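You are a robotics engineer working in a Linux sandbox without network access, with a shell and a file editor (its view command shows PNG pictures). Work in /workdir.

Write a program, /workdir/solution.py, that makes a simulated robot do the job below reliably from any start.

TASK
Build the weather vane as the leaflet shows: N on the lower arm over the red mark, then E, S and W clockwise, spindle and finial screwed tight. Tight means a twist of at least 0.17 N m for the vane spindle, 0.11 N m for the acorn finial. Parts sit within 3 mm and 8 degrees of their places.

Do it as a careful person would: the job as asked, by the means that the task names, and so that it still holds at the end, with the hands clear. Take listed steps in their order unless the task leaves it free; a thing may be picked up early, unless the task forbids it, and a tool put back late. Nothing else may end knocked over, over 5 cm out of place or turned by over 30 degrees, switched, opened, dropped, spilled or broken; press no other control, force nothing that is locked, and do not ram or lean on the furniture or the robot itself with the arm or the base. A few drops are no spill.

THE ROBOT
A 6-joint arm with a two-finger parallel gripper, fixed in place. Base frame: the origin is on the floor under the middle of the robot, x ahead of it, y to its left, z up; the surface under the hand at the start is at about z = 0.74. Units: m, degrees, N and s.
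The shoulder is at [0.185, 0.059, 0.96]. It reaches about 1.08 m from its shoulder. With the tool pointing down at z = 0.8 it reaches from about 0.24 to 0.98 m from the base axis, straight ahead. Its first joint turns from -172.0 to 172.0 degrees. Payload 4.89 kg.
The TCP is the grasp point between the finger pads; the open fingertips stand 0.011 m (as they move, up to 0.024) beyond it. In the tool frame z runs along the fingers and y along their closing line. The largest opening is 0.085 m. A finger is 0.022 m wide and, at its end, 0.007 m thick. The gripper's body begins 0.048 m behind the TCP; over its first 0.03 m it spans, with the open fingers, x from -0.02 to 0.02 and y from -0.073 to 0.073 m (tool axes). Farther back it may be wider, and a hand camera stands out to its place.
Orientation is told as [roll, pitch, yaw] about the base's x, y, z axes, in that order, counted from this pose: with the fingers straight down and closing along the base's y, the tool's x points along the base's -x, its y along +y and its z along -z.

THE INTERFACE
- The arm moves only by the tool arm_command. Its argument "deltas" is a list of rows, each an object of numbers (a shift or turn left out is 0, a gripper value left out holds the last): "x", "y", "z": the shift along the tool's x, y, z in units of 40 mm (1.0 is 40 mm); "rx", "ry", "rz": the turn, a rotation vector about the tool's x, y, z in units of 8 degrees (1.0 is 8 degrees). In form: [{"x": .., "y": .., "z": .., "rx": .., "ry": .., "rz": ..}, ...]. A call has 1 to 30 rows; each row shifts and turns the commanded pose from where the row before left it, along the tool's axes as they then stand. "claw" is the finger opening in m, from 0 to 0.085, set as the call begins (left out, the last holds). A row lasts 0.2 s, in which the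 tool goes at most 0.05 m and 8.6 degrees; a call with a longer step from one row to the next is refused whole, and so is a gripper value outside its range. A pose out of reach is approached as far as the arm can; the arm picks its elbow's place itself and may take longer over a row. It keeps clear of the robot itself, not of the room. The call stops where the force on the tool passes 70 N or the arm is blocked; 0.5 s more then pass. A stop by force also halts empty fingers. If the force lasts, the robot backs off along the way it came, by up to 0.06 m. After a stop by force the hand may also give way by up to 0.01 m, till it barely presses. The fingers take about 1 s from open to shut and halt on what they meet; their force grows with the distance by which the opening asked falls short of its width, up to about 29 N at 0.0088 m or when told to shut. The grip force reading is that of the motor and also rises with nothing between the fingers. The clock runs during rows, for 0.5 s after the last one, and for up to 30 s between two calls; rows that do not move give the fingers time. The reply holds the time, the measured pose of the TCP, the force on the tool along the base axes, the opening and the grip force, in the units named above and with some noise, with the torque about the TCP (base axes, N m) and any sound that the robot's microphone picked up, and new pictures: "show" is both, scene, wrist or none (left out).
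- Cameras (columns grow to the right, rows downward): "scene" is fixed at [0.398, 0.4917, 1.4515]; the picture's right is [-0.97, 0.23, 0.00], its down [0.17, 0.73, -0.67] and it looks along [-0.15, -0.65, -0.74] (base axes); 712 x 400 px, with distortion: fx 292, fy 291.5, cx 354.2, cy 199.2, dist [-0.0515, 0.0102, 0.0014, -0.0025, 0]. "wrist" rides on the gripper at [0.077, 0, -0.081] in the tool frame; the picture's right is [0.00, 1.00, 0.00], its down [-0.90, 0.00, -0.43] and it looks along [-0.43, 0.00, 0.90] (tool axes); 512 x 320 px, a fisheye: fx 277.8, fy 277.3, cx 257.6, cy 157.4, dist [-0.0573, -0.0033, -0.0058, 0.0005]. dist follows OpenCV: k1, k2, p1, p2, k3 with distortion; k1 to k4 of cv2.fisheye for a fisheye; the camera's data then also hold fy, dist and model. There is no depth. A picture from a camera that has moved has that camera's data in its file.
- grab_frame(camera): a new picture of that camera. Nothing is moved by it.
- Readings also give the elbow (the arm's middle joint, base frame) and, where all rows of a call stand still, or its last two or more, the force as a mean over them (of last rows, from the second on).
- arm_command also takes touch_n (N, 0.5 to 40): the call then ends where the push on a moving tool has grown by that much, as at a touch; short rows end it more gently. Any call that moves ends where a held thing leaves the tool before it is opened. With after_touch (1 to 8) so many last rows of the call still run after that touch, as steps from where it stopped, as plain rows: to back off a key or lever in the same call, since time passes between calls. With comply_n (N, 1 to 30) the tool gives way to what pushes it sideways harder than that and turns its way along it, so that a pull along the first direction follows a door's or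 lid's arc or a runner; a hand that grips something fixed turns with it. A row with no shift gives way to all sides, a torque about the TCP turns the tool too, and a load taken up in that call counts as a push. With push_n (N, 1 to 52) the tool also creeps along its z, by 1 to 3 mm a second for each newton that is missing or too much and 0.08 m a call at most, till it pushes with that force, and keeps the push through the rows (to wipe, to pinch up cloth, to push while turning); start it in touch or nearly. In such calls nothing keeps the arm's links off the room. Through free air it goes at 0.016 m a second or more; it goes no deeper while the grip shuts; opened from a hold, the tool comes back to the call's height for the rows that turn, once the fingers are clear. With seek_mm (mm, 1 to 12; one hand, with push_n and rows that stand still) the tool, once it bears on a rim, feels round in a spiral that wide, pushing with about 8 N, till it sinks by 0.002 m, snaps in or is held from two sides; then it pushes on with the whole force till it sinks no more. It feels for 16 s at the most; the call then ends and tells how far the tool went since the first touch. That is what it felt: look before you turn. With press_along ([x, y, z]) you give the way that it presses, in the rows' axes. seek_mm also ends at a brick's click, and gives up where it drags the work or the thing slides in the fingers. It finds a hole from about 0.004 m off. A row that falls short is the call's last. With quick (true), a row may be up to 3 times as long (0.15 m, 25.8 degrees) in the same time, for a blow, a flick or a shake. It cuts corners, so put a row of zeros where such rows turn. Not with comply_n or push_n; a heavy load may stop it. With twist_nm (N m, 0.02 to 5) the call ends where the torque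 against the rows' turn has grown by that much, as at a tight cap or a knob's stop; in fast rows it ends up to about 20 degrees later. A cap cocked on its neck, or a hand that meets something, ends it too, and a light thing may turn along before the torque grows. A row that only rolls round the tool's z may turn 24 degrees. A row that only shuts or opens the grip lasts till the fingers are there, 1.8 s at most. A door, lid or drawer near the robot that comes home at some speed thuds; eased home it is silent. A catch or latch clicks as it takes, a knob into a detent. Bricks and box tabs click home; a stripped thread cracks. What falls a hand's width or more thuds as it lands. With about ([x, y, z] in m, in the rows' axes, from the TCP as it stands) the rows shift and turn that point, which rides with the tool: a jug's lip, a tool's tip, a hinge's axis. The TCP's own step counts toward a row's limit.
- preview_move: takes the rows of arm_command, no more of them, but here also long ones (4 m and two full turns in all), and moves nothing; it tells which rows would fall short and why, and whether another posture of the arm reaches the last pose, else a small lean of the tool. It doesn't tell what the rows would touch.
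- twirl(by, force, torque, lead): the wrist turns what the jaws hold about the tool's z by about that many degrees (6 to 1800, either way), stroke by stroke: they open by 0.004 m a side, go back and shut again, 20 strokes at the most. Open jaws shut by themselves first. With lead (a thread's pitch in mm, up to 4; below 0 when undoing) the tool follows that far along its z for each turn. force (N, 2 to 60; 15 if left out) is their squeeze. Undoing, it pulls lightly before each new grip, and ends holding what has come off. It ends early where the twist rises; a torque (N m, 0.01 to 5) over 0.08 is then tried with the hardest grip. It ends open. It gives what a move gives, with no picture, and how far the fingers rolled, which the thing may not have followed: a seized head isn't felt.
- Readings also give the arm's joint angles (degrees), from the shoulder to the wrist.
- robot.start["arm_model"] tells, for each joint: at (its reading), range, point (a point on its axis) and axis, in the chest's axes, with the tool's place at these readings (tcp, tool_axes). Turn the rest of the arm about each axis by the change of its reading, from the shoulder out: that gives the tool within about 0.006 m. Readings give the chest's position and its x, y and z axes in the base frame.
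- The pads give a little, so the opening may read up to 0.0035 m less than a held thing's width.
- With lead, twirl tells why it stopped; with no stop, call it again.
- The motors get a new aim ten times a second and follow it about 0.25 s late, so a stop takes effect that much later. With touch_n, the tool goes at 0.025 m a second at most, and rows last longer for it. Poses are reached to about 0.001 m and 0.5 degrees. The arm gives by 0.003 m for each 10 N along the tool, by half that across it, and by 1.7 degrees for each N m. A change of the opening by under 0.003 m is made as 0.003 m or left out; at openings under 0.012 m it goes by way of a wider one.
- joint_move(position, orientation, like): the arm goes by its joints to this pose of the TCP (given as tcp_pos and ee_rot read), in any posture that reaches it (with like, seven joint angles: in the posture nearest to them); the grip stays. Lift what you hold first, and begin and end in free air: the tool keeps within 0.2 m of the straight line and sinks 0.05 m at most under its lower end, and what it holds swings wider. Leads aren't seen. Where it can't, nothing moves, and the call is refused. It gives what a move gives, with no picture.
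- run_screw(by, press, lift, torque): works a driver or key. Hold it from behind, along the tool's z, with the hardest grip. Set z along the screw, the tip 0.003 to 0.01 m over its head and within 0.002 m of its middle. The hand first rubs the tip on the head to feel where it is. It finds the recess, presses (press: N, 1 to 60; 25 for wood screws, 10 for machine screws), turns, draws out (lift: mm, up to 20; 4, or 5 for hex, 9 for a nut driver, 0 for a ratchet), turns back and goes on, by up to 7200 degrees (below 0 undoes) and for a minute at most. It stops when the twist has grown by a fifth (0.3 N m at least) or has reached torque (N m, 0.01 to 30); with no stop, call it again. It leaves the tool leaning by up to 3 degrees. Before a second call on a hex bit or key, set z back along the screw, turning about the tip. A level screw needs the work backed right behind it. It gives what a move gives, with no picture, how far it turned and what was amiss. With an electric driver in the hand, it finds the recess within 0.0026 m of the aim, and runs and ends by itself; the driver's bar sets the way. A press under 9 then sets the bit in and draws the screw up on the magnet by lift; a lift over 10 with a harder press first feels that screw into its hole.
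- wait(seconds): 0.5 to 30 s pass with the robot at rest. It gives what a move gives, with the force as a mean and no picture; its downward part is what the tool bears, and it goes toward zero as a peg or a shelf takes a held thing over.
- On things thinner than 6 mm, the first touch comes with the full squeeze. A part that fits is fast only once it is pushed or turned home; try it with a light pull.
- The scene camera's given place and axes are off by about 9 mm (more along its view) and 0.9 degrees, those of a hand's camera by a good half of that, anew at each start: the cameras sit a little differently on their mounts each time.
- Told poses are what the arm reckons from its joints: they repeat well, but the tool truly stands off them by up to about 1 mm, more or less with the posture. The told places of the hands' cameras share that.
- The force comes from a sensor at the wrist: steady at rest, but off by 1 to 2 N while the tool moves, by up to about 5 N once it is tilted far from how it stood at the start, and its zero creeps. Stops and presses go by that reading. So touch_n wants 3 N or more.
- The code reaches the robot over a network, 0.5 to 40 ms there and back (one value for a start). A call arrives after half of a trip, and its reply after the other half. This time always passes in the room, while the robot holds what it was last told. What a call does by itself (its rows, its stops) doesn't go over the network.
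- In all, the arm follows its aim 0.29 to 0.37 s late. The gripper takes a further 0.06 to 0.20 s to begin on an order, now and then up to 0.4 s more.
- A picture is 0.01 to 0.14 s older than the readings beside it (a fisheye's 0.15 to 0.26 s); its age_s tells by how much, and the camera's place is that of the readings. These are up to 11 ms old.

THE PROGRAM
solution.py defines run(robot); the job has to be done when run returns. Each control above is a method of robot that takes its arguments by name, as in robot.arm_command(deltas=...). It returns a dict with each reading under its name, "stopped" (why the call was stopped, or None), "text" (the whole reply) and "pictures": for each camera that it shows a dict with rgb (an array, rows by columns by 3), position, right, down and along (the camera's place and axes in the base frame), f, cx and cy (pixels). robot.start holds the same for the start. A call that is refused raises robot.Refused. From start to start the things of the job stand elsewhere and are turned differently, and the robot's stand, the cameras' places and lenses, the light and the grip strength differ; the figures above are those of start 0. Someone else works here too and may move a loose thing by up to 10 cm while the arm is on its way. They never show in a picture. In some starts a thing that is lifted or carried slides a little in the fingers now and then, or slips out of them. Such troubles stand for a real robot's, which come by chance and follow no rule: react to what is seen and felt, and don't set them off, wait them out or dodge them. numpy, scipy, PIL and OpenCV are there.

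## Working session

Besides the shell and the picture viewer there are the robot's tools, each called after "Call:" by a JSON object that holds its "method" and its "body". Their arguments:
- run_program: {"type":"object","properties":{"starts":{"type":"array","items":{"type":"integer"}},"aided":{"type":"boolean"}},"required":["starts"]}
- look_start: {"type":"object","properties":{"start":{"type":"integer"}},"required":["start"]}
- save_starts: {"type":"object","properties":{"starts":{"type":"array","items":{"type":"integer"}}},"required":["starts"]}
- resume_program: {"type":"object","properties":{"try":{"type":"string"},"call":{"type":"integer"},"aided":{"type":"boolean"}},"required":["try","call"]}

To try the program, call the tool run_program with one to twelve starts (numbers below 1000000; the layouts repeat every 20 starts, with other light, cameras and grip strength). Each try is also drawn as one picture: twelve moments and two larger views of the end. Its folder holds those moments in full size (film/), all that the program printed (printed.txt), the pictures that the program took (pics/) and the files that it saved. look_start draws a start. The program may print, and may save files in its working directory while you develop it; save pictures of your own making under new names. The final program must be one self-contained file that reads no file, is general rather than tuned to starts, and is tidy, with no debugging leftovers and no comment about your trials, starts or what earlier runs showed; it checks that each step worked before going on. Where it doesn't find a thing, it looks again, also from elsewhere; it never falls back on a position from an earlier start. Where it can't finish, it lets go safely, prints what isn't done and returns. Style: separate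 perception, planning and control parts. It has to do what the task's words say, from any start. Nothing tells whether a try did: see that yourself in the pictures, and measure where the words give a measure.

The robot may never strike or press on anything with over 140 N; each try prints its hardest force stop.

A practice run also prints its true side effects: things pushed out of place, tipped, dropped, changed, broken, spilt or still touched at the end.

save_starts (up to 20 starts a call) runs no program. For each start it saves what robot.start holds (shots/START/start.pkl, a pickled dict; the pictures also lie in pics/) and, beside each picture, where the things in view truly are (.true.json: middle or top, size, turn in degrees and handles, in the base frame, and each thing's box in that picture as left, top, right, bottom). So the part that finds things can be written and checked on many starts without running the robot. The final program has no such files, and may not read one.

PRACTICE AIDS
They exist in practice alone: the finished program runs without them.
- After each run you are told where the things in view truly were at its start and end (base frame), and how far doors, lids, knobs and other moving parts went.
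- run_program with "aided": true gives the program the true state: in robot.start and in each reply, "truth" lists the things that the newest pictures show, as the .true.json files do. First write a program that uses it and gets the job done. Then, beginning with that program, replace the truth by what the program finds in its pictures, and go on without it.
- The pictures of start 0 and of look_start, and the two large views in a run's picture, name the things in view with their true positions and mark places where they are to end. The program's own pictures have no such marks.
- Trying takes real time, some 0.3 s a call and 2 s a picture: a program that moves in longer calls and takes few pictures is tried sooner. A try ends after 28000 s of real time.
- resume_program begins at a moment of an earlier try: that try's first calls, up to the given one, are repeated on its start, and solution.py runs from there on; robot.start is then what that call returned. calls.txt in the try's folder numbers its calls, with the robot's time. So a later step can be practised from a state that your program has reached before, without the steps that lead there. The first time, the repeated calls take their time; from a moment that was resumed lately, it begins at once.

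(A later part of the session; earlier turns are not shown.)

View /workdir/runs/017_start2/film.png

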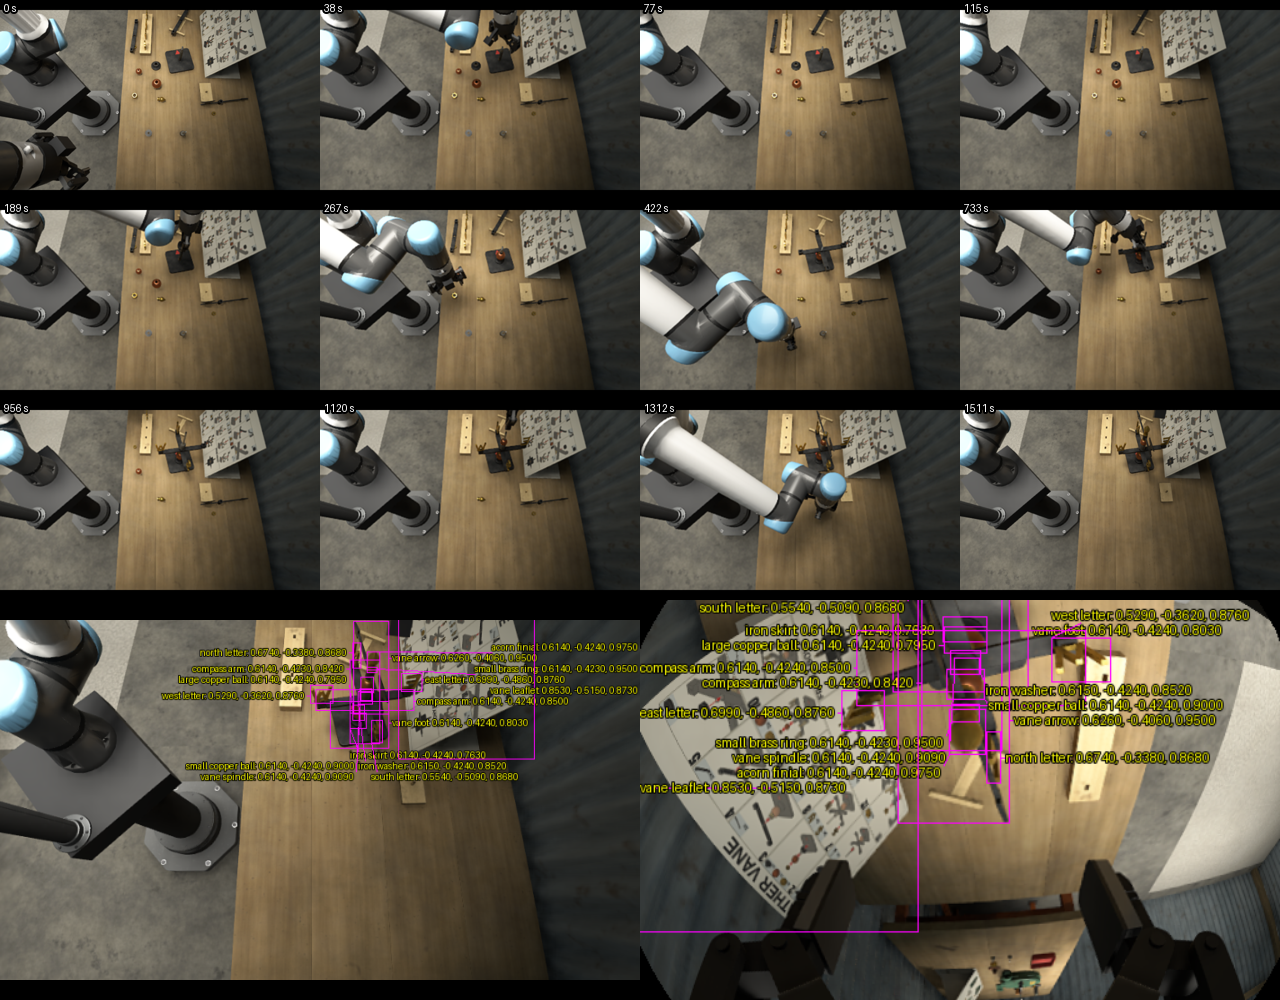

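```bash
cd /workdir; cut -c1-230 runs/017_start2/log.txt | awk 'NR>28' | head -330
```

```text
  70    152       found letter N@[635, -147, 41]y-137l0<err[0.7, 0.3, 0.6] y-137 l0>
  70    152       found letter E@[685, -99, 41]y-137l0<err[-0.6, 0.3, 1.0] y-137 l0>
  70    152       found letter S@[533, -243, 40]y-136l0<err[1.2, 0.1, -0.0] y-137 l0>
  70    152     update [pic66 pic68 pic70] [[0.46, -0.321] [0.76, -0.021]] [letter E@[686, -99, 40]y-136l0<err[0.4, -0.5, -0.2] y-137 l0> letter S@[533, -243, 40]y-137l0<err[1.0, -0.3, 0.0] y-137 l0> letter N@[635, -147, 40]y => N
  70    152 complete iron skirt 0
  74    164     found iron skirt@[502, -356, 11]y1l0<err[1.0, -0.1, 0.0] y155 l0>
  74    164   update [pic72 pic74] [[0.353, -0.504] [0.65, -0.208]] [iron skirt@[502, -356, 11]y1l0<err[0.6, 0.1, 0.0] y155 l0>] => None missing [cradle] (0.2s)
  74    164   examine iron skirt@[502, -356, 11]y1l0<err[0.6, 0.1, 0.0] y155 l0> => iron skirt@[502, -356, 11]y1l0<err[1.0, -0.1, 0.0] y155 l0>  (9.1s)
  74    164   move_to_vane iron skirt@[502, -356, 11]y1l0<err[1.0, -0.1, 0.0] y155 l0> iron skirt  => M(G(P[502.0, -356.1, 761.4]y121.5l180 w52/70 c0.0) -> P[615.0, -424.4, 751.7]y10.9l0 s48)  (2.1s)
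  74    164   pick iron skirt@[502, -356, 11]y1l0<err[1.0, -0.1, 0.0] y155 l0> G(P[502.0, -356.1, 761.4]y121.5l180 w52/70 c0.0)
  76    171     last_look iron skirt@[502, -356, 11]y1l0<err[1.0, -0.1, 0.0] y155 l0> pic76 => P[-0.0, -0.3, 0.0]y-0.0l0  (0.0s)
  78    176     feel P[502.0, -356.4, 761.4]y121.5l180 5 => True P[501.7, -356.6, 761.8]y121.4l180[-0.3, -0.2, 0.7] (1.5s)
  79    178     . arm_command {'claw': 0.0} [0.5018, -0.3566, 0.7618] w 0.0508 F [0.2, -0.3, 0.8] 
  80    180   insert iron skirt M(G(P[502.0, -356.1, 761.4]y121.5l180 w52/70 c0.0) -> P[615.0, -424.4, 751.7]y10.9l0 s48)
  82    185     track_foot [pic82] => True [foot@[615, -424, 62]y56l0<err[0.6, 0.0, -0.8] y56 l0>] (0.0s)
  87    194     feel P[614.8, -424.2, 819.6]y131.2l180 4 => True P[615.1, -424.4, 820.4]y131.2l180[0.2, -0.4, -1.1] (5.0s)
  89    197   verify iron skirt
  93    207     track_foot [pic91 pic93] => True [foot@[615, -424, 62]y56l0<err[0.6, -0.0, -0.8] y56 l0>] (0.0s)
  93    207     seen_on_vane iron skirt [pic91 pic93] => [iron skirt@[615, -424, 23]y56l0<err[0.6, -0.0, -0.3] y166 l0> V(v1.00 c0.01 s0.34)]  (0.2s)
  93    207 complete large copper ball 0
  97    218     found large copper ball@[426, -437, 21]y0l0<err[0.7, 0.2, -0.0] y104 l0>
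  97    218   update [pic95 pic97] [[0.282, -0.581] [0.57, -0.293]] [large copper ball@[426, -437, 21]y1l0<err[0.8, -0.1, 0.0] y104 l0>] => None missing [cradle] (0.1s)
  97    218   examine large copper ball@[426, -437, 21]y1l0<err[0.8, -0.1, 0.0] y104 l0> => large copper ball@[426, -437, 21]y0l0<err[0.7, 0.2, -0.0] y104 l0>  (8.6s)
  97    218   move_to_vane large copper ball@[426, -437, 21]y0l0<err[0.7, 0.2, -0.0] y104 l0> large copper ball  => M(G(P[425.7, -436.8, 768.9]y120.4l180 w48/66 c0.0) -> P[614.6, -424.0, 773.7]y10.9l0 s18)  (1.7s)
  97    218   pick large copper ball@[426, -437, 21]y0l0<err[0.7, 0.2, -0.0] y104 l0> G(P[425.7, -436.8, 768.9]y120.4l180 w48/66 c0.0)
  99    224     last_look large copper ball@[426, -437, 21]y0l0<err[0.7, 0.2, -0.0] y104 l0> pic99 => P[-0.1, 0.1, -0.0]y-0.0l0  (0.0s)
 101    228     feel P[425.6, -436.8, 768.9]y120.4l180 5 => True P[425.1, -436.5, 769.4]y120.4l180[0.0, 0.2, 0.4] (0.9s)
 106    234     . arm_command {'claw': 0.0} [0.4259, -0.4372, 0.7688] w 0.0472 F [-0.2, -0.2, 0.1] 
 107    236   insert large copper ball M(G(P[425.7, -436.8, 768.9]y120.4l180 w48/66 c0.0) -> P[614.6, -424.0, 773.7]y10.9l0 s18)
 109    241     track_foot [pic109] => True [foot@[615, -424, 62]y56l0<err[1.0, -0.1, -0.8] y56 l0>] (0.0s)
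 111    248     feel P[615.4, -423.9, 819.1]y131.0l180 4 => True P[615.4, -424.5, 818.6]y131.0l180[-0.4, -0.5, -3.7] (3.5s)
 113    251   verify large copper ball
 117    261     track_foot [pic115 pic117] => True [foot@[615, -424, 62]y56l0<err[0.6, -0.0, -0.8] y56 l0>] (0.0s)
 117    261     seen_on_vane large copper ball [pic115 pic117] => [large copper ball@[615, -424, 55]y56l0<err[0.6, -0.0, -0.3] y115 l0> V(v1.00 c0.81 s0.81)]  (0.1s)
 117    261 complete wide brass collar 0
 121    272     found wide brass collar@[306, -401, 8]y-1l0<err[0.7, -0.4, -0.5] y39 l0>
 121    272   update [pic119 pic121] [[0.171, -0.537] [0.44, -0.267]] [wide brass collar@[305, -402, 8]y-2l0<err[0.4, -0.8, -0.5] y39 l0>] => None missing [cradle] (0.1s)
 121    272   examine wide brass collar@[305, -402, 8]y-2l0<err[0.4, -0.8, -0.5] y39 l0> => wide brass collar@[306, -401, 8]y-1l0<err[0.7, -0.4, -0.5] y39 l0>  (7.9s)
 121    272   move_to_vane wide brass collar@[306, -401, 8]y-1l0<err[0.7, -0.4, -0.5] y39 l0> wide brass collar  => M(G(P[305.7, -401.4, 765.1]y103.8l180 w29/47 c0.0) -> P[614.6, -424.0, 815.7]y25.9l0 s0)  (0.6s)
 121    272   pick wide brass collar@[306, -401, 8]y-1l0<err[0.7, -0.4, -0.5] y39 l0> G(P[305.7, -401.4, 765.1]y103.8l180 w29/47 c0.0)
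 123    277     last_look wide brass collar@[306, -401, 8]y-1l0<err[0.7, -0.4, -0.5] y39 l0> pic123 => P[-0.2, 0.2, -0.0]y-0.0l0  (0.0s)
 125    282     feel P[305.6, -401.2, 765.1]y103.8l180 5 => True P[305.9, -401.0, 765.6]y103.7l180[-0.1, -0.1, 0.7] (1.1s)
 127    284     . arm_command {'claw': 0.0} [0.306, -0.401, 0.7647] w 0.0288 F [0.4, 0.0, 0.8] 
 128    286   insert wide brass collar M(G(P[305.7, -401.4, 765.1]y103.8l180 w29/47 c0.0) -> P[614.6, -424.0, 815.7]y25.9l0 s0)
 130    292     track_foot [pic130] => True [foot@[615, -424, 62]y56l0<err[0.6, 0.1, -0.8] y56 l0>] (0.0s)
 132    297     . arm_command {'touch_n': 4} [0.6148, -0.4245, 0.855] w 0.0288 F [0.4, -0.4, -0.5] stopped in row 13: the force on the tool changed by as much as was asked; the commanded pose now lies on the row's line, as far alo
 132    297     feel P[614.7, -424.2, 839.3]y131.1l180 4 => False P[614.8, -424.5, 855.0]y131.1l180[0.4, -0.4, -0.5] (2.0s)
 133    304     . arm_command {'push_n': 6, 'seek_mm': 4} [0.6132, -0.4237, 0.8402] w 0.0288 F [1.2, -0.2, 0.5] the tool went since the first touch: [-0.0017, 0.0007, -0.0004] | stopped in row 3: it sank and bears again, or is hel
 134    305     feel P[613.2, -423.7, 839.3]y130.6l179 4 => True P[613.2, -423.7, 840.2]y130.6l179[0.4, 0.0, 2.7] (0.9s)
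 136    308   verify wide brass collar
 140    318     track_foot [pic138 pic140] => True [foot@[615, -424, 62]y56l0<err[0.7, -0.1, -0.8] y56 l0>] (0.0s)
 140    318     seen_on_vane wide brass collar [pic138 pic140] => [wide brass collar@[614, -424, 83]y56l0<err[0.8, 0.2, -0.6] y68 l0> V(v1.00 c0.56 s0.59)]  (0.1s)
 140    318 complete compass arm 0
 140    318   clear_the_way compass arm
 144    328     found compass arm@[819, -249, 22]y18l0<err[1.3, -0.3, -0.5] y-162 l0>
 144    328   update [pic142 pic144] [[0.582, -0.486] [1.056, -0.013]] [compass arm@[819, -250, 22]y18l2<err[1.0, -0.6, 0.5] y-162 l0>] => None missing [cradle] (0.2s)
 144    328   examine compass arm@[819, -250, 22]y18l2<err[1.0, -0.6, 0.5] y-162 l0> => compass arm@[819, -249, 22]y18l0<err[1.3, -0.3, -0.5] y-162 l0>  (7.0s)
 144    328   move_to_vane compass arm@[819, -249, 22]y18l0<err[1.3, -0.3, -0.5] y-162 l0> compass arm  => M(G(P[819.3, -249.3, 776.8]y-162.3l180 w22/40 c0.2) -> P[614.7, -424.1, 831.7]y-124.1l0 s0)  (0.1s)
 144    328   pick compass arm@[819, -249, 22]y18l0<err[1.3, -0.3, -0.5] y-162 l0> G(P[819.3, -249.3, 776.8]y-162.3l180 w22/40 c0.2)
 146    331     last_look compass arm@[819, -249, 22]y18l0<err[1.3, -0.3, -0.5] y-162 l0> pic146 => P[0.1, 0.8, 0.0]y-0.1l0  (0.0s)
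 148    336     feel P[819.2, -249.3, 776.8]y-162.4l180 5 => True P[819.6, -249.4, 776.7]y-162.7l180[-0.6, -0.3, 0.3] (1.1s)
 149    337     . arm_command {'claw': 0.0} [0.8196, -0.2493, 0.7768] w 0.022 F [-0.4, 0.2, 0.5] 
 150    339   insert compass arm M(G(P[819.3, -249.3, 776.8]y-162.3l180 w22/40 c0.2) -> P[614.7, -424.1, 831.7]y-124.1l0 s0)
 153    349     track_foot [pic153] => True [foot@[615, -424, 62]y56l0<err[0.6, 0.2, -0.8] y56 l0>] (0.0s)
 155    353     . arm_command {'touch_n': 4} [0.6155, -0.4237, 0.8723] w 0.022 F [0.2, -0.1, -2.4] stopped in row 9: the force on the tool changed by as much as was asked; the commanded pose now lies on the row's line, as far alon
 155    353     feel P[615.1, -423.8, 855.5]y55.8l180 4 => False P[615.5, -423.7, 872.3]y55.8l180[0.2, -0.1, -2.4] (2.8s)
 156    359     . arm_command {'push_n': 6, 'seek_mm': 4} [0.6136, -0.4243, 0.8567] w 0.022 F [0.3, -0.1, -1.5] the tool went since the first touch: [-0.0017, -0.0008, -0.0155] | stopped in row 3: it sank and bears again, or is he
 157    360     feel P[613.6, -424.3, 855.5]y55.8l180 4 => True P[613.6, -424.4, 856.7]y55.8l180[-0.2, 0.5, 0.4] (2.0s)
 159    363   verify compass arm
 163    370     track_foot [pic161 pic163] => True [foot@[615, -425, 62]y56l0<err[1.4, -0.7, -0.8] y56 l0>] (0.0s)
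 163    370     seen_on_vane compass arm [pic161 pic163] => [compass arm@[615, -424, 102]y56l0<err[1.1, -0.0, -0.4] y56 l0> V(v1.00 c0.79 s0.87)]  (0.1s)
 163    370 complete compass arm 0
 163    370   clear_the_way compass arm
 167    379     found compass arm@[551, -130, 14]y-139l4<err[1.4, -0.3, -0.7] y41 l3>
 167    379   update [pic165 pic167] [[0.314, -0.368] [0.788, 0.106]] [compass arm@[551, -131, 15]y-139l4<err[1.2, -0.8, 0.3] y41 l3>] => None missing [small brass ring cradle] (0.4s)
 167    379   examine compass arm@[551, -131, 15]y-139l4<err[1.2, -0.8, 0.3] y41 l3> => compass arm@[551, -130, 14]y-139l4<err[1.4, -0.3, -0.7] y41 l3>  (7.4s)
 167    379   move_to_vane compass arm@[551, -130, 14]y-139l4<err[1.4, -0.3, -0.7] y41 l3> compass arm  => M(G(P[551.3, -130.7, 769.6]y-139.0l180 w22/40 c1.1) -> P[615.4, -424.7, 839.7]y146.0l0 s3)  (0.2s)
 167    379   pick compass arm@[551, -130, 14]y-139l4<err[1.4, -0.3, -0.7] y41 l3> G(P[551.3, -130.7, 769.6]y-139.0l180 w22/40 c1.1)
 169    382     last_look compass arm@[551, -130, 14]y-139l4<err[1.4, -0.3, -0.7] y41 l3> pic169 => P[0.7, -0.4, 0.0]y0.1l0  (0.0s)
 171    387     feel P[552.3, -129.8, 769.6]y-138.9l180 5 => True P[552.2, -129.6, 769.4]y-138.8l180[-0.1, -0.2, 0.9] (1.2s)
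 172    388     . arm_command {'claw': 0.0} [0.5522, -0.1296, 0.7694] w 0.022 F [-0.1, 0.0, 1.1] 
 173    390   insert compass arm M(G(P[551.3, -130.7, 769.6]y-139.0l180 w22/40 c1.1) -> P[615.4, -424.7, 839.7]y146.0l0 s3)
 175    397     track_foot [pic175] => True [foot@[615, -424, 62]y56l0<err[0.9, -0.2, -0.8] y56 l0>] (0.0s)
 177    401     . arm_command {'touch_n': 4} [0.6146, -0.424, 0.8682] w 0.022 F [2.3, -2.5, -4.3] stopped in row 10: the force on the tool changed by as much as was asked; the commanded pose now lies on the row's line, as far alon
 177    401     feel P[614.4, -424.0, 866.5]y145.8l177 4 => False P[614.6, -424.0, 868.2]y145.9l177[2.3, -2.5, -4.3] (2.8s)
 179    405   verify compass arm
 183    413     track_foot [pic181 pic183] => True [foot@[614, -424, 62]y56l0<err[0.3, -0.5, -0.8] y56 l0>] (0.0s)
 183    413     seen_on_vane compass arm [pic181 pic183] => [compass arm@[615, -424, 110]y146l0<err[0.5, -0.1, -0.4] y-34 l0> V(v1.00 c0.68 s0.89)]  (0.1s)
 183    413 complete iron washer 0
 187    423     found iron washer@[226, -582, 4]y-3l0<err[0.4, 0.3, 0.0] y107 l0>
 187    423   update [pic185 pic187] [[0.09, -0.718] [0.363, -0.446]] [iron washer@[226, -582, 4]y0l0<err[0.5, -0.1, -0.0] y107 l0>] => None missing [small brass ring cradle] (0.1s)
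 187    423   examine iron washer@[226, -582, 4]y0l0<err[0.5, -0.1, -0.0] y107 l0> => iron washer@[226, -582, 4]y-3l0<err[0.4, 0.3, 0.0] y107 l0>  (6.9s)
 187    423   move_to_vane iron washer@[226, -582, 4]y-3l0<err[0.4, 0.3, 0.0] y107 l0> iron washer  => M(G(P[226.4, -581.7, 764.6]y86.6l180 w31/49 c0.0) -> P[614.3, -424.5, 847.7]y40.9l0 s0)  (0.5s)
 187    423   pick iron washer@[226, -582, 4]y-3l0<err[0.4, 0.3, 0.0] y107 l0> G(P[226.4, -581.7, 764.6]y86.6l180 w31/49 c0.0)
 189    428     last_look iron washer@[226, -582, 4]y-3l0<err[0.4, 0.3, 0.0] y107 l0> pic189 => P[0.1, 0.3, 0.0]y0.0l0  (0.0s)
 191    432     feel P[226.4, -581.5, 764.6]y86.6l180 5 => True P[226.3, -581.7, 764.6]y86.7l180[-0.2, 0.0, 0.5] (1.0s)
 192    434     . arm_command {'claw': 0.0} [0.2263, -0.5817, 0.7647] w 0.032 F [0.2, 0.2, 1.0] 
 193    436   insert iron washer M(G(P[226.4, -581.7, 764.6]y86.6l180 w31/49 c0.0) -> P[614.3, -424.5, 847.7]y40.9l0 s0)
 195    443     track_foot [pic195] => True [foot@[615, -424, 62]y56l0<err[0.6, -0.0, -0.8] y56 l0>] (0.0s)
 197    447     . arm_command {'touch_n': 4} [0.6149, -0.4244, 0.8724] w 0.032 F [-0.5, 0.1, 0.8] stopped in row 8: the force on the tool changed by as much as was asked; the commanded pose now lies on the row's line, as far along
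 197    447     feel P[614.9, -424.1, 870.8]y131.0l180 4 => False P[614.9, -424.4, 872.4]y131.0l180[-0.5, 0.1, 0.8] (3.2s)
 199    451   verify iron washer
 203    461     track_foot [pic201 pic203] => True [foot@[615, -424, 62]y56l0<err[0.5, -0.0, -0.8] y56 l0>] (0.0s)
 203    461     seen_on_vane iron washer [pic201 pic203] => [iron washer@[615, -424, 113]y56l0<err[-0.3, -0.2, 1.3] y151 l0> V(v1.00 c0.24 s0.24)]  (0.0s)
 203    461 complete spindle 0
 207    472     found spindle@[335, -696, 53]y1l0<err[1.1, -0.7, -0.5] y-158 l0>
 207    472   update [pic205 pic207] [[0.16, -0.871] [0.51, -0.521]] [spindle@[335, -696, 53]y2l0<err[1.1, -0.8, -0.5] y-158 l0>] => None missing [small brass ring cradle] (0.1s)
 207    472   examine spindle@[335, -696, 53]y2l0<err[1.1, -0.8, -0.5] y-158 l0> => spindle@[335, -696, 53]y1l0<err[1.1, -0.7, -0.5] y-158 l0>  (7.6s)
 207    472   move_to_vane spindle@[335, -696, 53]y1l0<err[1.1, -0.7, -0.5] y-158 l0> spindle  => M(G(P[335.1, -695.7, 804.2]y106.2l180 w8/26 c0.0) -> P[614.5, -424.0, 855.7]y25.9l0 s0)  (0.9s)
 207    472   pick spindle@[335, -696, 53]y1l0<err[1.1, -0.7, -0.5] y-158 l0> G(P[335.1, -695.7, 804.2]y106.2l180 w8/26 c0.0)
 209    477     last_look spindle@[335, -696, 53]y1l0<err[1.1, -0.7, -0.5] y-158 l0> pic209 => P[-0.2, 0.8, -0.0]y0.0l0  (0.0s)
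 211    481     feel P[334.9, -694.9, 804.2]y106.2l180 5 => True P[334.4, -694.9, 803.7]y106.2l180[0.2, 0.1, 0.8] (1.1s)
 213    484     . arm_command {'claw': 0.0} [0.335, -0.6957, 0.8046] w 0.008 F [-0.8, -0.7, 1.0] 
 214    486   insert spindle M(G(P[335.1, -695.7, 804.2]y106.2l180 w8/26 c0.0) -> P[614.5, -424.0, 855.7]y25.9l0 s0)
 216    492     track_foot [pic216] => True [foot@[615, -424, 62]y56l0<err[0.7, -0.2, -0.8] y56 l0>] (0.0s)
 218    496     . arm_command {'touch_n': 4} [0.6146, -0.4242, 0.9277] w 0.008 F [-0.9, 0.3, 0.6] stopped in row 5: the force on the tool changed by as much as was asked; the commanded pose now lies on the row's line, as far along
 218    496     feel P[615.1, -423.9, 924.9]y131.2l180 4 => False P[614.6, -424.2, 927.7]y131.2l180[-0.9, 0.3, 0.6] (1.9s)
 218    496   screw spindle
 219    560     . twirl {'by': 900, 'force': 30, 'torque': 0.238, 'lead': 1.25} [0.6141, -0.4237, 0.9256] w 0.0144 F [-0.2, 0.2, 0.5] fingers rolled: 900.0 | strokes: 7
 219    560     twirl 900 0.238 1.25 => 900 P[614.1, -423.7, 925.6]y131.7l180[-0.2, 0.2, 0.5] (65.1s)
< truncated lines 122-212 >
...686.2, -99.1, 808.7]y-136.9l180 w6/24 c0.2) -> P[701.0, -483.7, 844.7]y145.8l0 s0)
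 386    979     track_foot [pic386] => True [foot@[615, -424, 62]y56l0<err[1.0, -0.0, -0.8] y56 l0>] (0.0s)
 390    984     . arm_command {'touch_n': 4} [0.7015, -0.4831, 0.9194] w 0.006 F [-0.2, -0.1, 1.2] stopped in row 5: the force on the tool changed by as much as was asked; the commanded pose now lies on the row's line, as far alon
 390    984     feel P[701.5, -483.0, 903.3]y145.9l180 4 => False P[701.5, -483.1, 919.4]y145.9l180[-0.2, -0.1, 1.2] (2.2s)
 391    992     . arm_command {'push_n': 6, 'seek_mm': 4} [0.6995, -0.4858, 0.9045] w 0.006 F [-0.6, 0.3, 0.8] the tool went since the first touch: [-0.0021, -0.0028, -0.015] | stopped in row 3: it sank and bears again, or is held
 392    993     feel P[699.5, -485.8, 903.3]y145.9l180 4 => True P[699.5, -485.8, 904.4]y145.9l180[-0.7, 0.4, 2.4] (2.0s)
 394    996   verify letter E
 398   1005     track_foot [pic396 pic398] => True [foot@[614, -424, 62]y56l0<err[0.4, -0.4, -0.8] y56 l0>] (0.0s)
 398   1005     seen_on_vane letter E [pic396 pic398] => [letter E@[700, -485, 136]y146l0<err[1.2, 0.8, 0.4] y146 l0> V(v1.00 c0.68 s0.78)]  (0.1s)
 398   1005 complete small copper ball 0
 402   1014     found small copper ball@[411, -319, 14]y1l0<err[1.0, 0.2, -0.0] y-148 l0>
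 402   1014   update [pic400 pic402] [[0.275, -0.455] [0.547, -0.183]] [small copper ball@[411, -319, 14]y-1l0<err[1.1, 0.1, 0.0] y-148 l0>] => None missing [cradle] (0.1s)
 402   1014   examine small copper ball@[411, -319, 14]y-1l0<err[1.1, 0.1, 0.0] y-148 l0> => small copper ball@[411, -319, 14]y1l0<err[1.0, 0.2, -0.0] y-148 l0>  (9.4s)
 402   1014   move_to_vane small copper ball@[411, -319, 14]y1l0<err[1.0, 0.2, -0.0] y-148 l0> small copper ball  => M(G(P[411.0, -318.8, 769.3]y120.9l180 w32/50 c0.0) -> P[614.4, -424.4, 885.7]y11.0l0 s3)  (1.4s)
 402   1014   pick small copper ball@[411, -319, 14]y1l0<err[1.0, 0.2, -0.0] y-148 l0> G(P[411.0, -318.8, 769.3]y120.9l180 w32/50 c0.0)
 404   1020     last_look small copper ball@[411, -319, 14]y1l0<err[-47.0, 77.2, -0.0] y-145 l0> pic404 => None  (0.0s)
 404   1020 PRINT small copper ball: the small copper ball is no longer where it was
 404   1020 recover
 406   1023   look_around [0.411, -0.318, 0.829]
 412   1034       found small copper ball@[459, -397, 14]y-2l0<err[1.0, -0.7, -0.0] y-145 l0>
 412   1034     update [pic408 pic410 pic412] [[0.111, -0.618] [0.711, -0.018]] => None missing [cradle] (0.2s)
 412   1034 complete small copper ball 1
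 416   1046     found small copper ball@[459, -396, 14]y-2l0<err[0.8, -0.4, -0.0] y-145 l0>
 416   1046   update [pic414 pic416] [[0.323, -0.533] [0.595, -0.261]] [small copper ball@[459, -397, 14]y-2l0<err[1.0, -0.7, -0.0] y-145 l0>] => None missing [cradle] (0.1s)
 416   1046   examine small copper ball@[459, -397, 14]y-2l0<err[1.0, -0.7, -0.0] y-145 l0> => small copper ball@[459, -396, 14]y-2l0<err[0.8, -0.4, -0.0] y-145 l0>  (10.1s)
 416   1046   move_to_vane small copper ball@[459, -396, 14]y-2l0<err[0.8, -0.4, -0.0] y-145 l0> small copper ball  => M(G(P[458.8, -396.4, 769.3]y-167.3l180 w32/50 c0.2) -> P[614.4, -424.4, 885.7]y-64.0l0 s3)  (2.3s)
 416   1046   pick small copper ball@[459, -396, 14]y-2l0<err[0.8, -0.4, -0.0] y-145 l0> G(P[458.8, -396.4, 769.3]y-167.3l180 w32/50 c0.2)
 418   1051     last_look small copper ball@[459, -396, 14]y-2l0<err[0.8, -0.4, -0.0] y-145 l0> pic418 => P[-0.1, 0.2, -0.0]y-0.0l0  (0.0s)
 420   1056     feel P[458.8, -396.2, 769.3]y-167.3l180 5 => True P[458.5, -396.4, 768.9]y-167.0l180[0.2, 0.3, -0.2] (2.1s)
 421   1057     . arm_command {'claw': 0.0} [0.4586, -0.3963, 0.7691] w 0.0316 F [0.0, 0.2, 0.1] 
 422   1059   insert small copper ball M(G(P[458.8, -396.4, 769.3]y-167.3l180 w32/50 c0.2) -> P[614.4, -424.4, 885.7]y-64.0l0 s3)
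 424   1065     track_foot [pic424] => True [foot@[615, -424, 62]y56l0<err[0.6, 0.1, -0.8] y56 l0>] (0.0s)
 430   1076     feel P[614.0, -423.7, 916.5]y130.7l180 4 => True P[613.9, -424.3, 916.4]y130.7l180[0.5, 0.8, -1.2] (6.7s)
 432   1079   verify small copper ball
 436   1089     track_foot [pic434 pic436] => True [foot@[615, -424, 62]y56l0<err[0.5, -0.1, -0.8] y56 l0>] (0.0s)
 436   1089     seen_on_vane small copper ball [pic434 pic436] => [small copper ball@[614, -424, 159]y57l0<err[0.2, -0.1, -0.7] y152 l0> V(v1.00 c0.80 s0.89)]  (0.1s)
 436   1089 complete small brass ring 0
 440   1099     found small brass ring@[505, -185, 4]y-1l0<err[0.9, -0.4, 0.0] y-35 l0>
 440   1099   update [pic438 pic440] [[0.375, -0.315] [0.635, -0.055]] [small brass ring@[505, -185, 4]y0l0<err[0.9, -0.4, 0.0] y-35 l0>] => None missing [cradle] (0.1s)
 440   1099   examine small brass ring@[505, -185, 4]y0l0<err[0.9, -0.4, 0.0] y-35 l0> => small brass ring@[505, -185, 4]y-1l0<err[0.9, -0.4, 0.0] y-35 l0>  (9.8s)
 440   1099   move_to_vane small brass ring@[505, -185, 4]y-1l0<err[0.9, -0.4, 0.0] y-35 l0> small brass ring  => M(G(P[504.9, -185.4, 765.4]y148.6l180 w20/38 c0.0) -> P[614.5, -424.1, 913.7]y-19.1l0 s0)  (0.8s)
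 440   1099   pick small brass ring@[505, -185, 4]y-1l0<err[0.9, -0.4, 0.0] y-35 l0> G(P[504.9, -185.4, 765.4]y148.6l180 w20/38 c0.0)
 442   1104     last_look small brass ring@[505, -185, 4]y-1l0<err[0.9, -0.4, 0.0] y-35 l0> pic442 => P[-0.0, 0.1, 0.0]y-0.0l0  (0.0s)
 444   1108     feel P[504.9, -185.3, 765.4]y148.6l180 5 => True P[504.7, -184.7, 765.7]y148.6l180[-0.2, 0.2, 0.8] (1.4s)
 448   1112     . arm_command {'claw': 0.0} [0.5051, -0.1852, 0.7657] w 0.02 F [-0.4, 0.3, 0.3] 
 449   1114   insert small brass ring M(G(P[504.9, -185.4, 765.4]y148.6l180 w20/38 c0.0) -> P[614.5, -424.1, 913.7]y-19.1l0 s0)
 451   1120     track_foot [pic451] => True [foot@[614, -424, 62]y56l0<err[0.4, -0.1, -0.8] y56 l0>] (0.0s)
 457   1128     . arm_command {'touch_n': 4} [0.6147, -0.425, 0.9787] w 0.02 F [-0.2, 0.0, 0.0] stopped in row 7: the force on the tool changed by as much as was asked; the commanded pose now lies on the row's line, as far along a
 457   1128     feel P[614.2, -425.0, 937.6]y131.0l180 4 => False P[614.7, -425.0, 978.7]y131.0l180[-0.2, 0.0, 0.0] (2.2s)
 458   1136     . arm_command {'push_n': 6, 'seek_mm': 4} [0.6156, -0.4243, 0.9391] w 0.02 F [-1.6, 0.1, 0.7] the tool went since the first touch: [0.0011, 0.0002, -0.0002] | stopped in row 3: it sank and bears again, or is held f
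 459   1137     feel P[615.6, -424.3, 937.6]y131.0l179 4 => True P[615.6, -424.4, 939.1]y130.9l179[-0.7, 0.2, 2.5] (1.8s)
 461   1140   verify small brass ring
 465   1150     track_foot [pic463 pic465] => True [foot@[615, -424, 62]y56l0<err[1.1, 0.5, -0.8] y56 l0>] (0.0s)
 465   1150     seen_on_vane small brass ring [pic463 pic465] => [small brass ring@[615, -424, 178]y56l0<err[0.2, 0.1, 0.5] y-53 l0> V(v1.00 c0.71 s0.64)]  (0.1s)
 465   1150 complete vane arrow 0
 469   1161     found cradle@[729, -665, 6]y-46l0
 469   1161     found vane arrow@[597, -741, 28]y-38l0<err[0.7, -0.3, -0.0] y-38 l0>
 469   1161   update [pic467 pic469] [[0.346, -0.993] [0.849, -0.49]] [vane arrow@[597, -742, 28]y-38l0<err[1.2, -0.7, -0.0] y-38 l0>] => None missing [] (0.8s)
 469   1161   examine vane arrow@[597, -742, 28]y-38l0<err[1.2, -0.7, -0.0] y-38 l0> => vane arrow@[597, -741, 28]y-38l0<err[0.7, -0.3, -0.0] y-38 l0>  (11.4s)
 469   1161   move_to_vane vane arrow@[597, -741, 28]y-38l0<err[0.7, -0.3, -0.0] y-38 l0> vane arrow  => M(G(P[579.8, -728.1, 770.2]y142.0l180 w20/38 c0.1) -> P[615.1, -423.5, 921.7]y56.0l0 s0)  (0.1s)
 469   1161   pick vane arrow@[597, -741, 28]y-38l0<err[0.7, -0.3, -0.0] y-38 l0> G(P[579.8, -728.1, 770.2]y142.0l180 w20/38 c0.1)
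 471   1166     last_look vane arrow@[597, -741, 28]y-38l0<err[0.7, -0.3, -0.0] y-38 l0> pic471 => P[-0.4, -0.7, -0.0]y0.1l0  (0.0s)
 473   1170     feel P[580.1, -728.1, 770.2]y142.1l180 5 => True P[580.0, -728.4, 770.1]y142.1l180[-0.1, 0.4, 0.3] (1.8s)
 474   1172     . arm_command {'claw': 0.0} [0.58, -0.7284, 0.7701] w 0.02 F [0.0, 0.1, 0.2] 
 475   1174   insert vane arrow M(G(P[579.8, -728.1, 770.2]y142.0l180 w20/38 c0.1) -> P[615.1, -423.5, 921.7]y56.0l0 s0)
 478   1184     track_foot [pic478] => True [foot@[615, -424, 62]y56l0<err[0.7, 0.0, -0.8] y56 l0>] (0.0s)
 484   1193     . arm_command {'touch_n': 4} [0.6148, -0.4235, 0.952] w 0.02 F [-0.6, 0.6, 0.5] stopped in row 14: the force on the tool changed by as much as was asked; the commanded pose now lies on the row's line, as far along 
 484   1193     feel P[614.7, -423.3, 950.4]y-124.0l180 4 => False P[614.8, -423.5, 952.0]y-124.0l180[-0.6, 0.6, 0.5] (4.6s)
 486   1196   verify vane arrow
 490   1205     track_foot [pic488 pic490] => True [foot@[615, -425, 62]y56l0<err[1.2, -0.5, -0.8] y56 l0>] (0.0s)
 490   1205     seen_on_vane vane arrow [pic488 pic490] => [vane arrow@[627, -406, 209]y56l0<err[0.9, -0.5, -1.3] y56 l0> V(v1.00 c0.81 s0.86)]  (0.1s)
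 490   1205 complete small brass ring 0
 494   1215     found small brass ring@[515, -743, 4]y-1l0<err[1.3, 0.1, 0.0] y-22 l0>
 494   1215   update [pic492 pic494] [[0.385, -0.873] [0.646, -0.613]] [small brass ring@[515, -743, 4]y-2l0<err[1.4, -0.2, 0.0] y-22 l0>] => None missing [] (0.0s)
 494   1215   examine small brass ring@[515, -743, 4]y-2l0<err[1.4, -0.2, 0.0] y-22 l0> => small brass ring@[515, -743, 4]y-1l0<err[1.3, 0.1, 0.0] y-22 l0>  (6.8s)
 494   1215   move_to_vane small brass ring@[515, -743, 4]y-1l0<err[1.3, 0.1, 0.0] y-22 l0> small brass ring  => M(G(P[515.3, -742.9, 765.4]y119.0l180 w20/38 c0.0) -> P[615.2, -424.5, 947.7]y-34.2l0 s0)  (0.4s)
 494   1215   pick small brass ring@[515, -743, 4]y-1l0<err[1.3, 0.1, 0.0] y-22 l0> G(P[515.3, -742.9, 765.4]y119.0l180 w20/38 c0.0)
 496   1219     last_look small brass ring@[515, -743, 4]y-1l0<err[1.3, 0.1, 0.0] y-22 l0> pic496 => P[0.1, 0.0, 0.0]y0.0l0  (0.0s)
 498   1224     feel P[515.4, -742.9, 765.4]y119.0l180 5 => True P[515.8, -743.3, 766.0]y119.3l180[-0.2, 0.3, 0.7] (1.0s)
 502   1228     . arm_command {'claw': 0.0} [0.5157, -0.7433, 0.7652] w 0.0196 F [-0.8, 0.4, 0.0] 
 503   1230   insert small brass ring M(G(P[515.3, -742.9, 765.4]y119.0l180 w20/38 c0.0) -> P[615.2, -424.5, 947.7]y-34.2l0 s0)
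 505   1238     track_foot [pic505] => True [foot@[615, -424, 62]y56l0<err[0.8, 0.5, -0.8] y56 l0>] (0.0s)
 507   1241     . arm_command {'touch_n': 4} [0.6146, -0.424, 0.9784] w 0.0196 F [-0.8, -1.0, 1.0] stopped in row 7: the force on the tool changed by as much as was asked; the commanded pose now lies on the row's line, as far alon
 507   1241     feel P[614.9, -423.5, 971.6]y86.1l180 4 => False P[614.6, -424.0, 978.4]y86.1l180[-0.8, -1.0, 1.0] (2.5s)
 508   1244     . arm_command {'push_n': 6, 'seek_mm': 4} [0.6145, -0.4242, 0.9708] w 0.0196 F [-0.7, -0.4, 0.4] the tool went since the first touch: [-0.0001, -0.0002, -0.0074] | stopped in row 3: it sank and bears again, or is h
 509   1245     feel P[614.5, -424.2, 971.6]y85.8l180 4 => True P[614.5, -424.3, 971.7]y85.8l180[-0.4, 0.0, -0.1] (1.7s)
 511   1248   verify small brass ring
 515   1257     track_foot [pic513 pic515] => True [foot@[614, -424, 62]y56l0<err[0.5, -0.1, -0.8] y56 l0>] (0.0s)
 515   1257     seen_on_vane small brass ring [pic513 pic515] => [small brass ring@[615, -424, 210]y56l0<err[1.0, -0.5, 0.2] y-58 l0> V(v1.00 c0.64 s0.74)]  (0.0s)
 515   1257 complete acorn finial 0
 519   1268     found acorn finial@[387, -512, 12]y36l83
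 519   1268   update [pic517 pic519] [[0.245, -0.654] [0.529, -0.37]] [acorn finial@[387, -512, 12]y36l83] => None missing [] (0.1s)
 519   1268   examine acorn finial@[387, -512, 12]y36l83 => acorn finial@[387, -512, 12]y36l83  (7.2s)
 519   1268   set_aside acorn finial@[387, -512, 12]y36l83
 519   1268     pick acorn finial@[387, -512, 12]y36l83 G(P[391.9, -519.4, 766.0]y125.8l135 w24/42 c5.3)
 521   1273       last_look acorn finial@[387, -512, 12]y36l83 pic521 => P[0.6, 0.6, 0.0]y-0.1l0  (0.0s)
 523   1277       feel P[391.8, -519.4, 766.0]y125.8l135 5 => True P[391.5, -519.5, 765.7]y125.7l135[-0.3, -1.0, 0.4] (1.3s)
 524   1279       . arm_command {'claw': 0.0} [0.3916, -0.5195, 0.7657] w 0.0248 F [-0.9, -0.4, 0.7] 
 525   1281     put_down M(G(P[391.9, -519.4, 766.0]y125.8l135 w24/42 c5.3) -> P[408.4, -608.6, 740.0]y35.8l0 s0)
 527   1288       . arm_command {'touch_n': 3.5} [0.401, -0.5991, 0.7713] w 0.0248 F [-1.9, 1.3, 0.9] stopped in row 11: the force on the tool changed by as much as was asked; the commanded pose now lies on the row's line, as far 
 527   1288       feel P[400.9, -598.2, 767.1]y125.8l142 3.5 => False P[401.0, -599.1, 771.3]y125.9l142[-1.9, 1.3, 0.9] (1.7s)
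 533   1300     found acorn finial@[409, -609, 20]y38l0
 533   1300   update [pic531 pic533] [[0.266, -0.751] [0.55, -0.467]] [acorn finial@[408, -609, 20]y36l0] => None missing [] (0.1s)
 533   1300   examine acorn finial@[408, -609, 20]y36l0 => acorn finial@[409, -609, 20]y38l0  (6.0s)
 533   1300   move_to_vane acorn finial@[409, -609, 20]y38l0 acorn finial  => M(G(P[408.8, -609.4, 776.5]y112.7l180 w24/42 c0.0) -> P[614.5, -424.1, 955.7]y26.0l0 s0)  (0.7s)
 533   1300   pick acorn finial@[409, -609, 20]y38l0 G(P[408.8, -609.4, 776.5]y112.7l180 w24/42 c0.0)
 535   1305     last_look acorn finial@[409, -609, 20]y38l0 pic535 => P[-0.1, 0.6, 0.0]y0.0l0  (0.0s)
 537   1309     feel P[408.7, -608.8, 776.5]y112.7l180 5 => True P[408.2, -608.5, 776.2]y112.3l180[-0.3, 0.1, 0.2] (1.0s)
 540   1312     . arm_command {'claw': 0.0} [0.4086, -0.6086, 0.7763] w 0.024 F [-0.3, -0.6, 0.9] 
 541   1314   insert acorn finial M(G(P[408.8, -609.4, 776.5]y112.7l180 w24/42 c0.0) -> P[614.5, -424.1, 955.7]y26.0l0 s0)
 543   1321     track_foot [pic543] => True [foot@[615, -424, 62]y56l0<err[0.8, 0.0, -0.8] y56 l0>] (0.0s)
 548   1328     . arm_command {'touch_n': 4} [0.6142, -0.4236, 0.9975] w 0.024 F [-0.2, 0.5, 0.3] stopped in row 5: the force on the tool changed by as much as was asked; the commanded pose now lies on the row's line, as far along
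 548   1328     feel P[614.4, -423.8, 995.2]y100.8l180 4 => False P[614.2, -423.6, 997.5]y100.9l180[-0.2, 0.5, 0.3] (2.1s)
 548   1328   screw acorn finial
 549   1393     . twirl {'by': 900, 'force': 30, 'torque': 0.154, 'lead': 1.25} [0.6139, -0.4232, 0.9952] w 0.0356 F [0.2, 0.4, 0.1] fingers rolled: 900.0 | strokes: 7
 549   1393     twirl 900 0.154 1.25 => 900 P[613.9, -423.2, 995.2]y101.6l180[0.2, 0.4, 0.1] (71.9s)
 550   1458     . twirl {'by': 900, 'force': 30, 'torque': 0.154, 'lead': 1.25} [0.6139, -0.4239, 0.9929] w 0.0356 F [-0.6, 0.2, 0.6] fingers rolled: 900.0 | strokes: 7
 550   1458     twirl 900 0.154 1.25 => 900 P[613.9, -423.9, 992.9]y102.4l179[-0.6, 0.2, 0.6] (79.0s)
 551   1496     . twirl {'by': 900, 'force': 30, 'torque': 0.154, 'lead': 1.25} [0.6138, -0.4239, 0.9924] w 0.0364 F [-0.4, 0.3, 0.1] fingers rolled: 345.0 | strokes: 5 | stopped: the twist at the wrist rose to the torque asked fo
 551   1496     twirl 900 0.154 1.25 => 345 P[613.8, -423.9, 992.4]y157.5l179[-0.4, 0.3, 0.1] (39.9s)
```

```bash
cd /workdir; cat > dev/lg.sh <<'E'
#!/bin/bash
# lg.sh run from to : compact log
awk -v a=${2:-0} -v b=${3:-99999} '$1>=a && $1<=b' /workdir/runs/$1/log.txt | grep -v -E "^ *[0-9]+ +[0-9]+ +(update|examine|move_to_vane .*=> M|\. arm_command \{'touch_n)" | sed -E 's/ +/ /g; s/\([0-9.]+s\)//; s/; the commanded pose.*//; s/arm_command //; s/stopped in row [0-9]+: //' | cut -c1-${4:-190}
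E
chmod +x dev/lg.sh; dev/lg.sh 017_start2 219 300 | grep -v -E "track_foot|found|pick|last_look"; echo; dev/lg.sh 017_start3 60 78
```

```text
 219 560 . twirl {'by': 900, 'force': 30, 'torque': 0.238, 'lead': 1.25} [0.6141, -0.4237, 0.9256] w 0.0144 F [-0.2, 0.2, 0.5] fingers rolled: 900.0 | strokes: 7
 219 560 twirl 900 0.238 1.25 => 900 P[614.1, -423.7, 925.6]y131.7l180[-0.2, 0.2, 0.5] 
 220 624 . twirl {'by': 900, 'force': 30, 'torque': 0.238, 'lead': 1.25} [0.6146, -0.4243, 0.9233] w 0.0144 F [-0.5, 0.3, -0.1] fingers rolled: 900.0 | strokes: 7
 220 624 twirl 900 0.238 1.25 => 900 P[614.6, -424.3, 923.3]y132.1l179[-0.5, 0.3, -0.1] 
 221 696 . twirl {'by': 900, 'force': 30, 'torque': 0.238, 'lead': 1.25} [0.6141, -0.4239, 0.9231] w 0.0144 F [-0.4, 0.1, 0.4] fingers rolled: 695.0 | strokes: 9 | stopped: it turns too hard
 221 696 twirl 900 0.238 1.25 => 695 P[614.1, -423.9, 923.1]y143.4l179[-0.4, 0.1, 0.4] 
 223 700 tighten spindle
 225 707 feel P[605.5, -421.0, 889.7]y161.1l145 5 => True P[605.5, -421.3, 889.8]y161.2l145[-1.6, 0.6, 0.8] 
 228 710 twist [0.615, -0.424, 0.74] => 0.0299 P[605.5, -421.3, 889.7]y161.2l145[-1.5, 0.5, 0.8] 
 229 712 . {'claw': 0.0} [0.6056, -0.421, 0.8897] w 0.024 F [-1.0, 2.3, 0.6] 
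 233 716 twist [0.615, -0.424, 0.74] => 0.05447 P[606.0, -420.6, 889.6]y157.2l145[-0.9, 1.0, 0.7] 
 237 719 twist [0.615, -0.424, 0.74] => 0.002894 P[606.3, -419.7, 889.5]y153.3l145[-1.2, 2.1, 0.6] 
 241 723 twist [0.615, -0.424, 0.74] => 0.04868 P[606.6, -419.2, 889.5]y149.2l145[-1.4, 0.5, 0.6] 
 245 727 twist [0.615, -0.424, 0.74] => 0.1018 P[606.7, -418.9, 889.7]y145.0l145[-2.6, 0.3, 0.4] 
 249 731 twist [0.615, -0.424, 0.74] => 0.1079 P[607.1, -418.4, 889.7]y141.0l145[-0.2, 0.9, 0.5] 
 253 735 twist [0.615, -0.424, 0.74] => 0.1393 P[607.9, -417.9, 889.5]y137.1l145[-3.3, -1.7, 0.6] 
 257 739 twist [0.615, -0.424, 0.74] => 0.1722 P[608.5, -417.6, 889.5]y133.3l145[0.0, -1.9, 0.0] 
 261 743 twist [0.615, -0.424, 0.74] => 0.1784 P[608.7, -416.9, 889.6]y129.4l145[0.3, -1.4, 0.0] 
 265 747 twist [0.615, -0.424, 0.74] => 0.1739 P[609.5, -417.1, 889.4]y125.4l144[0.4, -2.6, -0.3] 
 269 751 twist [0.615, -0.424, 0.74] => 0.1866 P[610.2, -417.0, 889.3]y121.4l145[0.0, -4.4, 0.1] 
 273 755 twist [0.615, -0.424, 0.74] => 0.1857 P[610.7, -416.8, 889.3]y117.2l144[0.0, -4.6, 0.1] 
 277 759 twist [0.615, -0.424, 0.74] => 0.1503 P[611.3, -416.8, 889.1]y113.2l144[-0.1, -5.3, 0.0] 
 281 763 twist [0.615, -0.424, 0.74] => 0.1731 P[611.3, -416.0, 889.4]y109.6l145[0.8, -4.9, 0.4] 
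 285 767 twist [0.615, -0.424, 0.74] => 0.1831 P[611.8, -414.9, 889.7]y105.4l145[-0.8, 0.5, 0.1] 
 289 771 twist [0.615, -0.424, 0.74] => 0.2489 P[612.7, -415.0, 889.5]y101.6l145[-1.6, 0.6, -0.2] 
 293 778 verify spindle
 297 787 seen_on_vane spindle [pic295 pic297] => [spindle@[614, -424, 168]y55l0<err[0.4, -0.2, -1.5] y-150 l0> V(v1.00 c0.51 s0.20)] 
 297 787 complete letter S 0

 66 119 track_foot [pic36 pic38 pic40 pic42 pic44 pic46 pic48 pic50 pic52 pic54 pic56 pic58 pic60 pic62 pic64 pic66] => True [foot@[666, -380, 62]y-46l0<err[0.0, 0.1, -0.7] y-46 l0>] 
 66 119 found letter rack@[722, -554, 12]y-135l0
 66 119 found cradle@[835, -230, 6]y-138l0
 66 119 found peg block@[827, -450, 16]y-135l0
 66 119 found compass arm@[811, -144, 10]y-159l0<err[-0.1, 0.4, -0.0] y21 l0>
 66 119 found compass arm@[887, -238, 19]y60l5<err[-0.1, 0.8, -0.7] y60 l5>
 66 119 found iron skirt@[516, -230, 11]y-2l0<err[-0.5, 0.3, 0.0] y-21 l0>
 66 119 found vane arrow@[467, -689, 28]y-51l0<err[0.7, -0.9, -0.0] y-51 l0>
 66 119 found large copper ball@[352, -541, 21]y3l0<err[0.7, -0.6, 0.0] y103 l0>
 66 119 found iron washer@[442, -422, 4]y-1l0<err[-0.3, -0.4, 0.0] y50 l0>
 66 119 found wide brass collar@[245, -649, 11]y1l0<err[0.9, -0.3, 3.2] y169 l0>
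 66 119 found small copper ball@[444, -339, 14]y0l0<err[-0.2, 0.2, -0.0] y-49 l0>
 66 119 found spindle@[330, -673, 54]y-5l0<err[-0.0, -1.4, -0.5] y-133 l0>
 66 119 found letter E@[765, -29, 40]y-147l0<err[-0.4, 0.6, -0.1] y-148 l0>
 66 119 found small brass ring@[619, -514, 4]y0l0<err[0.2, -0.4, 0.0] y-110 l0>
 66 119 found letter N@[706, -67, 40]y-147l0<err[-0.5, 0.2, -0.4] y-148 l0>
 66 119 found letter W@[646, -104, 40]y32l0<err[-0.7, -0.1, -0.1] y-148 l0>
 66 119 found letter S@[587, -141, 40]y-148l0<err[0.2, 0.7, -0.3] y-148 l0>
 66 119 found small brass ring@[472, -287, 4]y-1l0<err[-0.7, -0.2, 0.0] y-54 l0>
 66 119 found acorn finial@[341, -357, 12]y-90l83
 66 119 read_letters
 72 150 complete iron skirt 0
 76 162 found iron skirt@[517, -230, 11]y1l0<err[0.0, -0.4, 0.0] y-21 l0>
 76 162 move_to_vane iron skirt@[517, -230, 11]y1l0<err[0.0, -0.4, 0.0] y-21 l0> iron skirt => None 
 76 162 set_aside iron skirt@[517, -230, 11]y1l0<err[0.0, -0.4, 0.0] y-21 l0>
 76 162 PRINT iron skirt: the iron skirt cannot be reached
 76 162 recover
 78 165 look_around [0.54, -0.208, 0.966]
```

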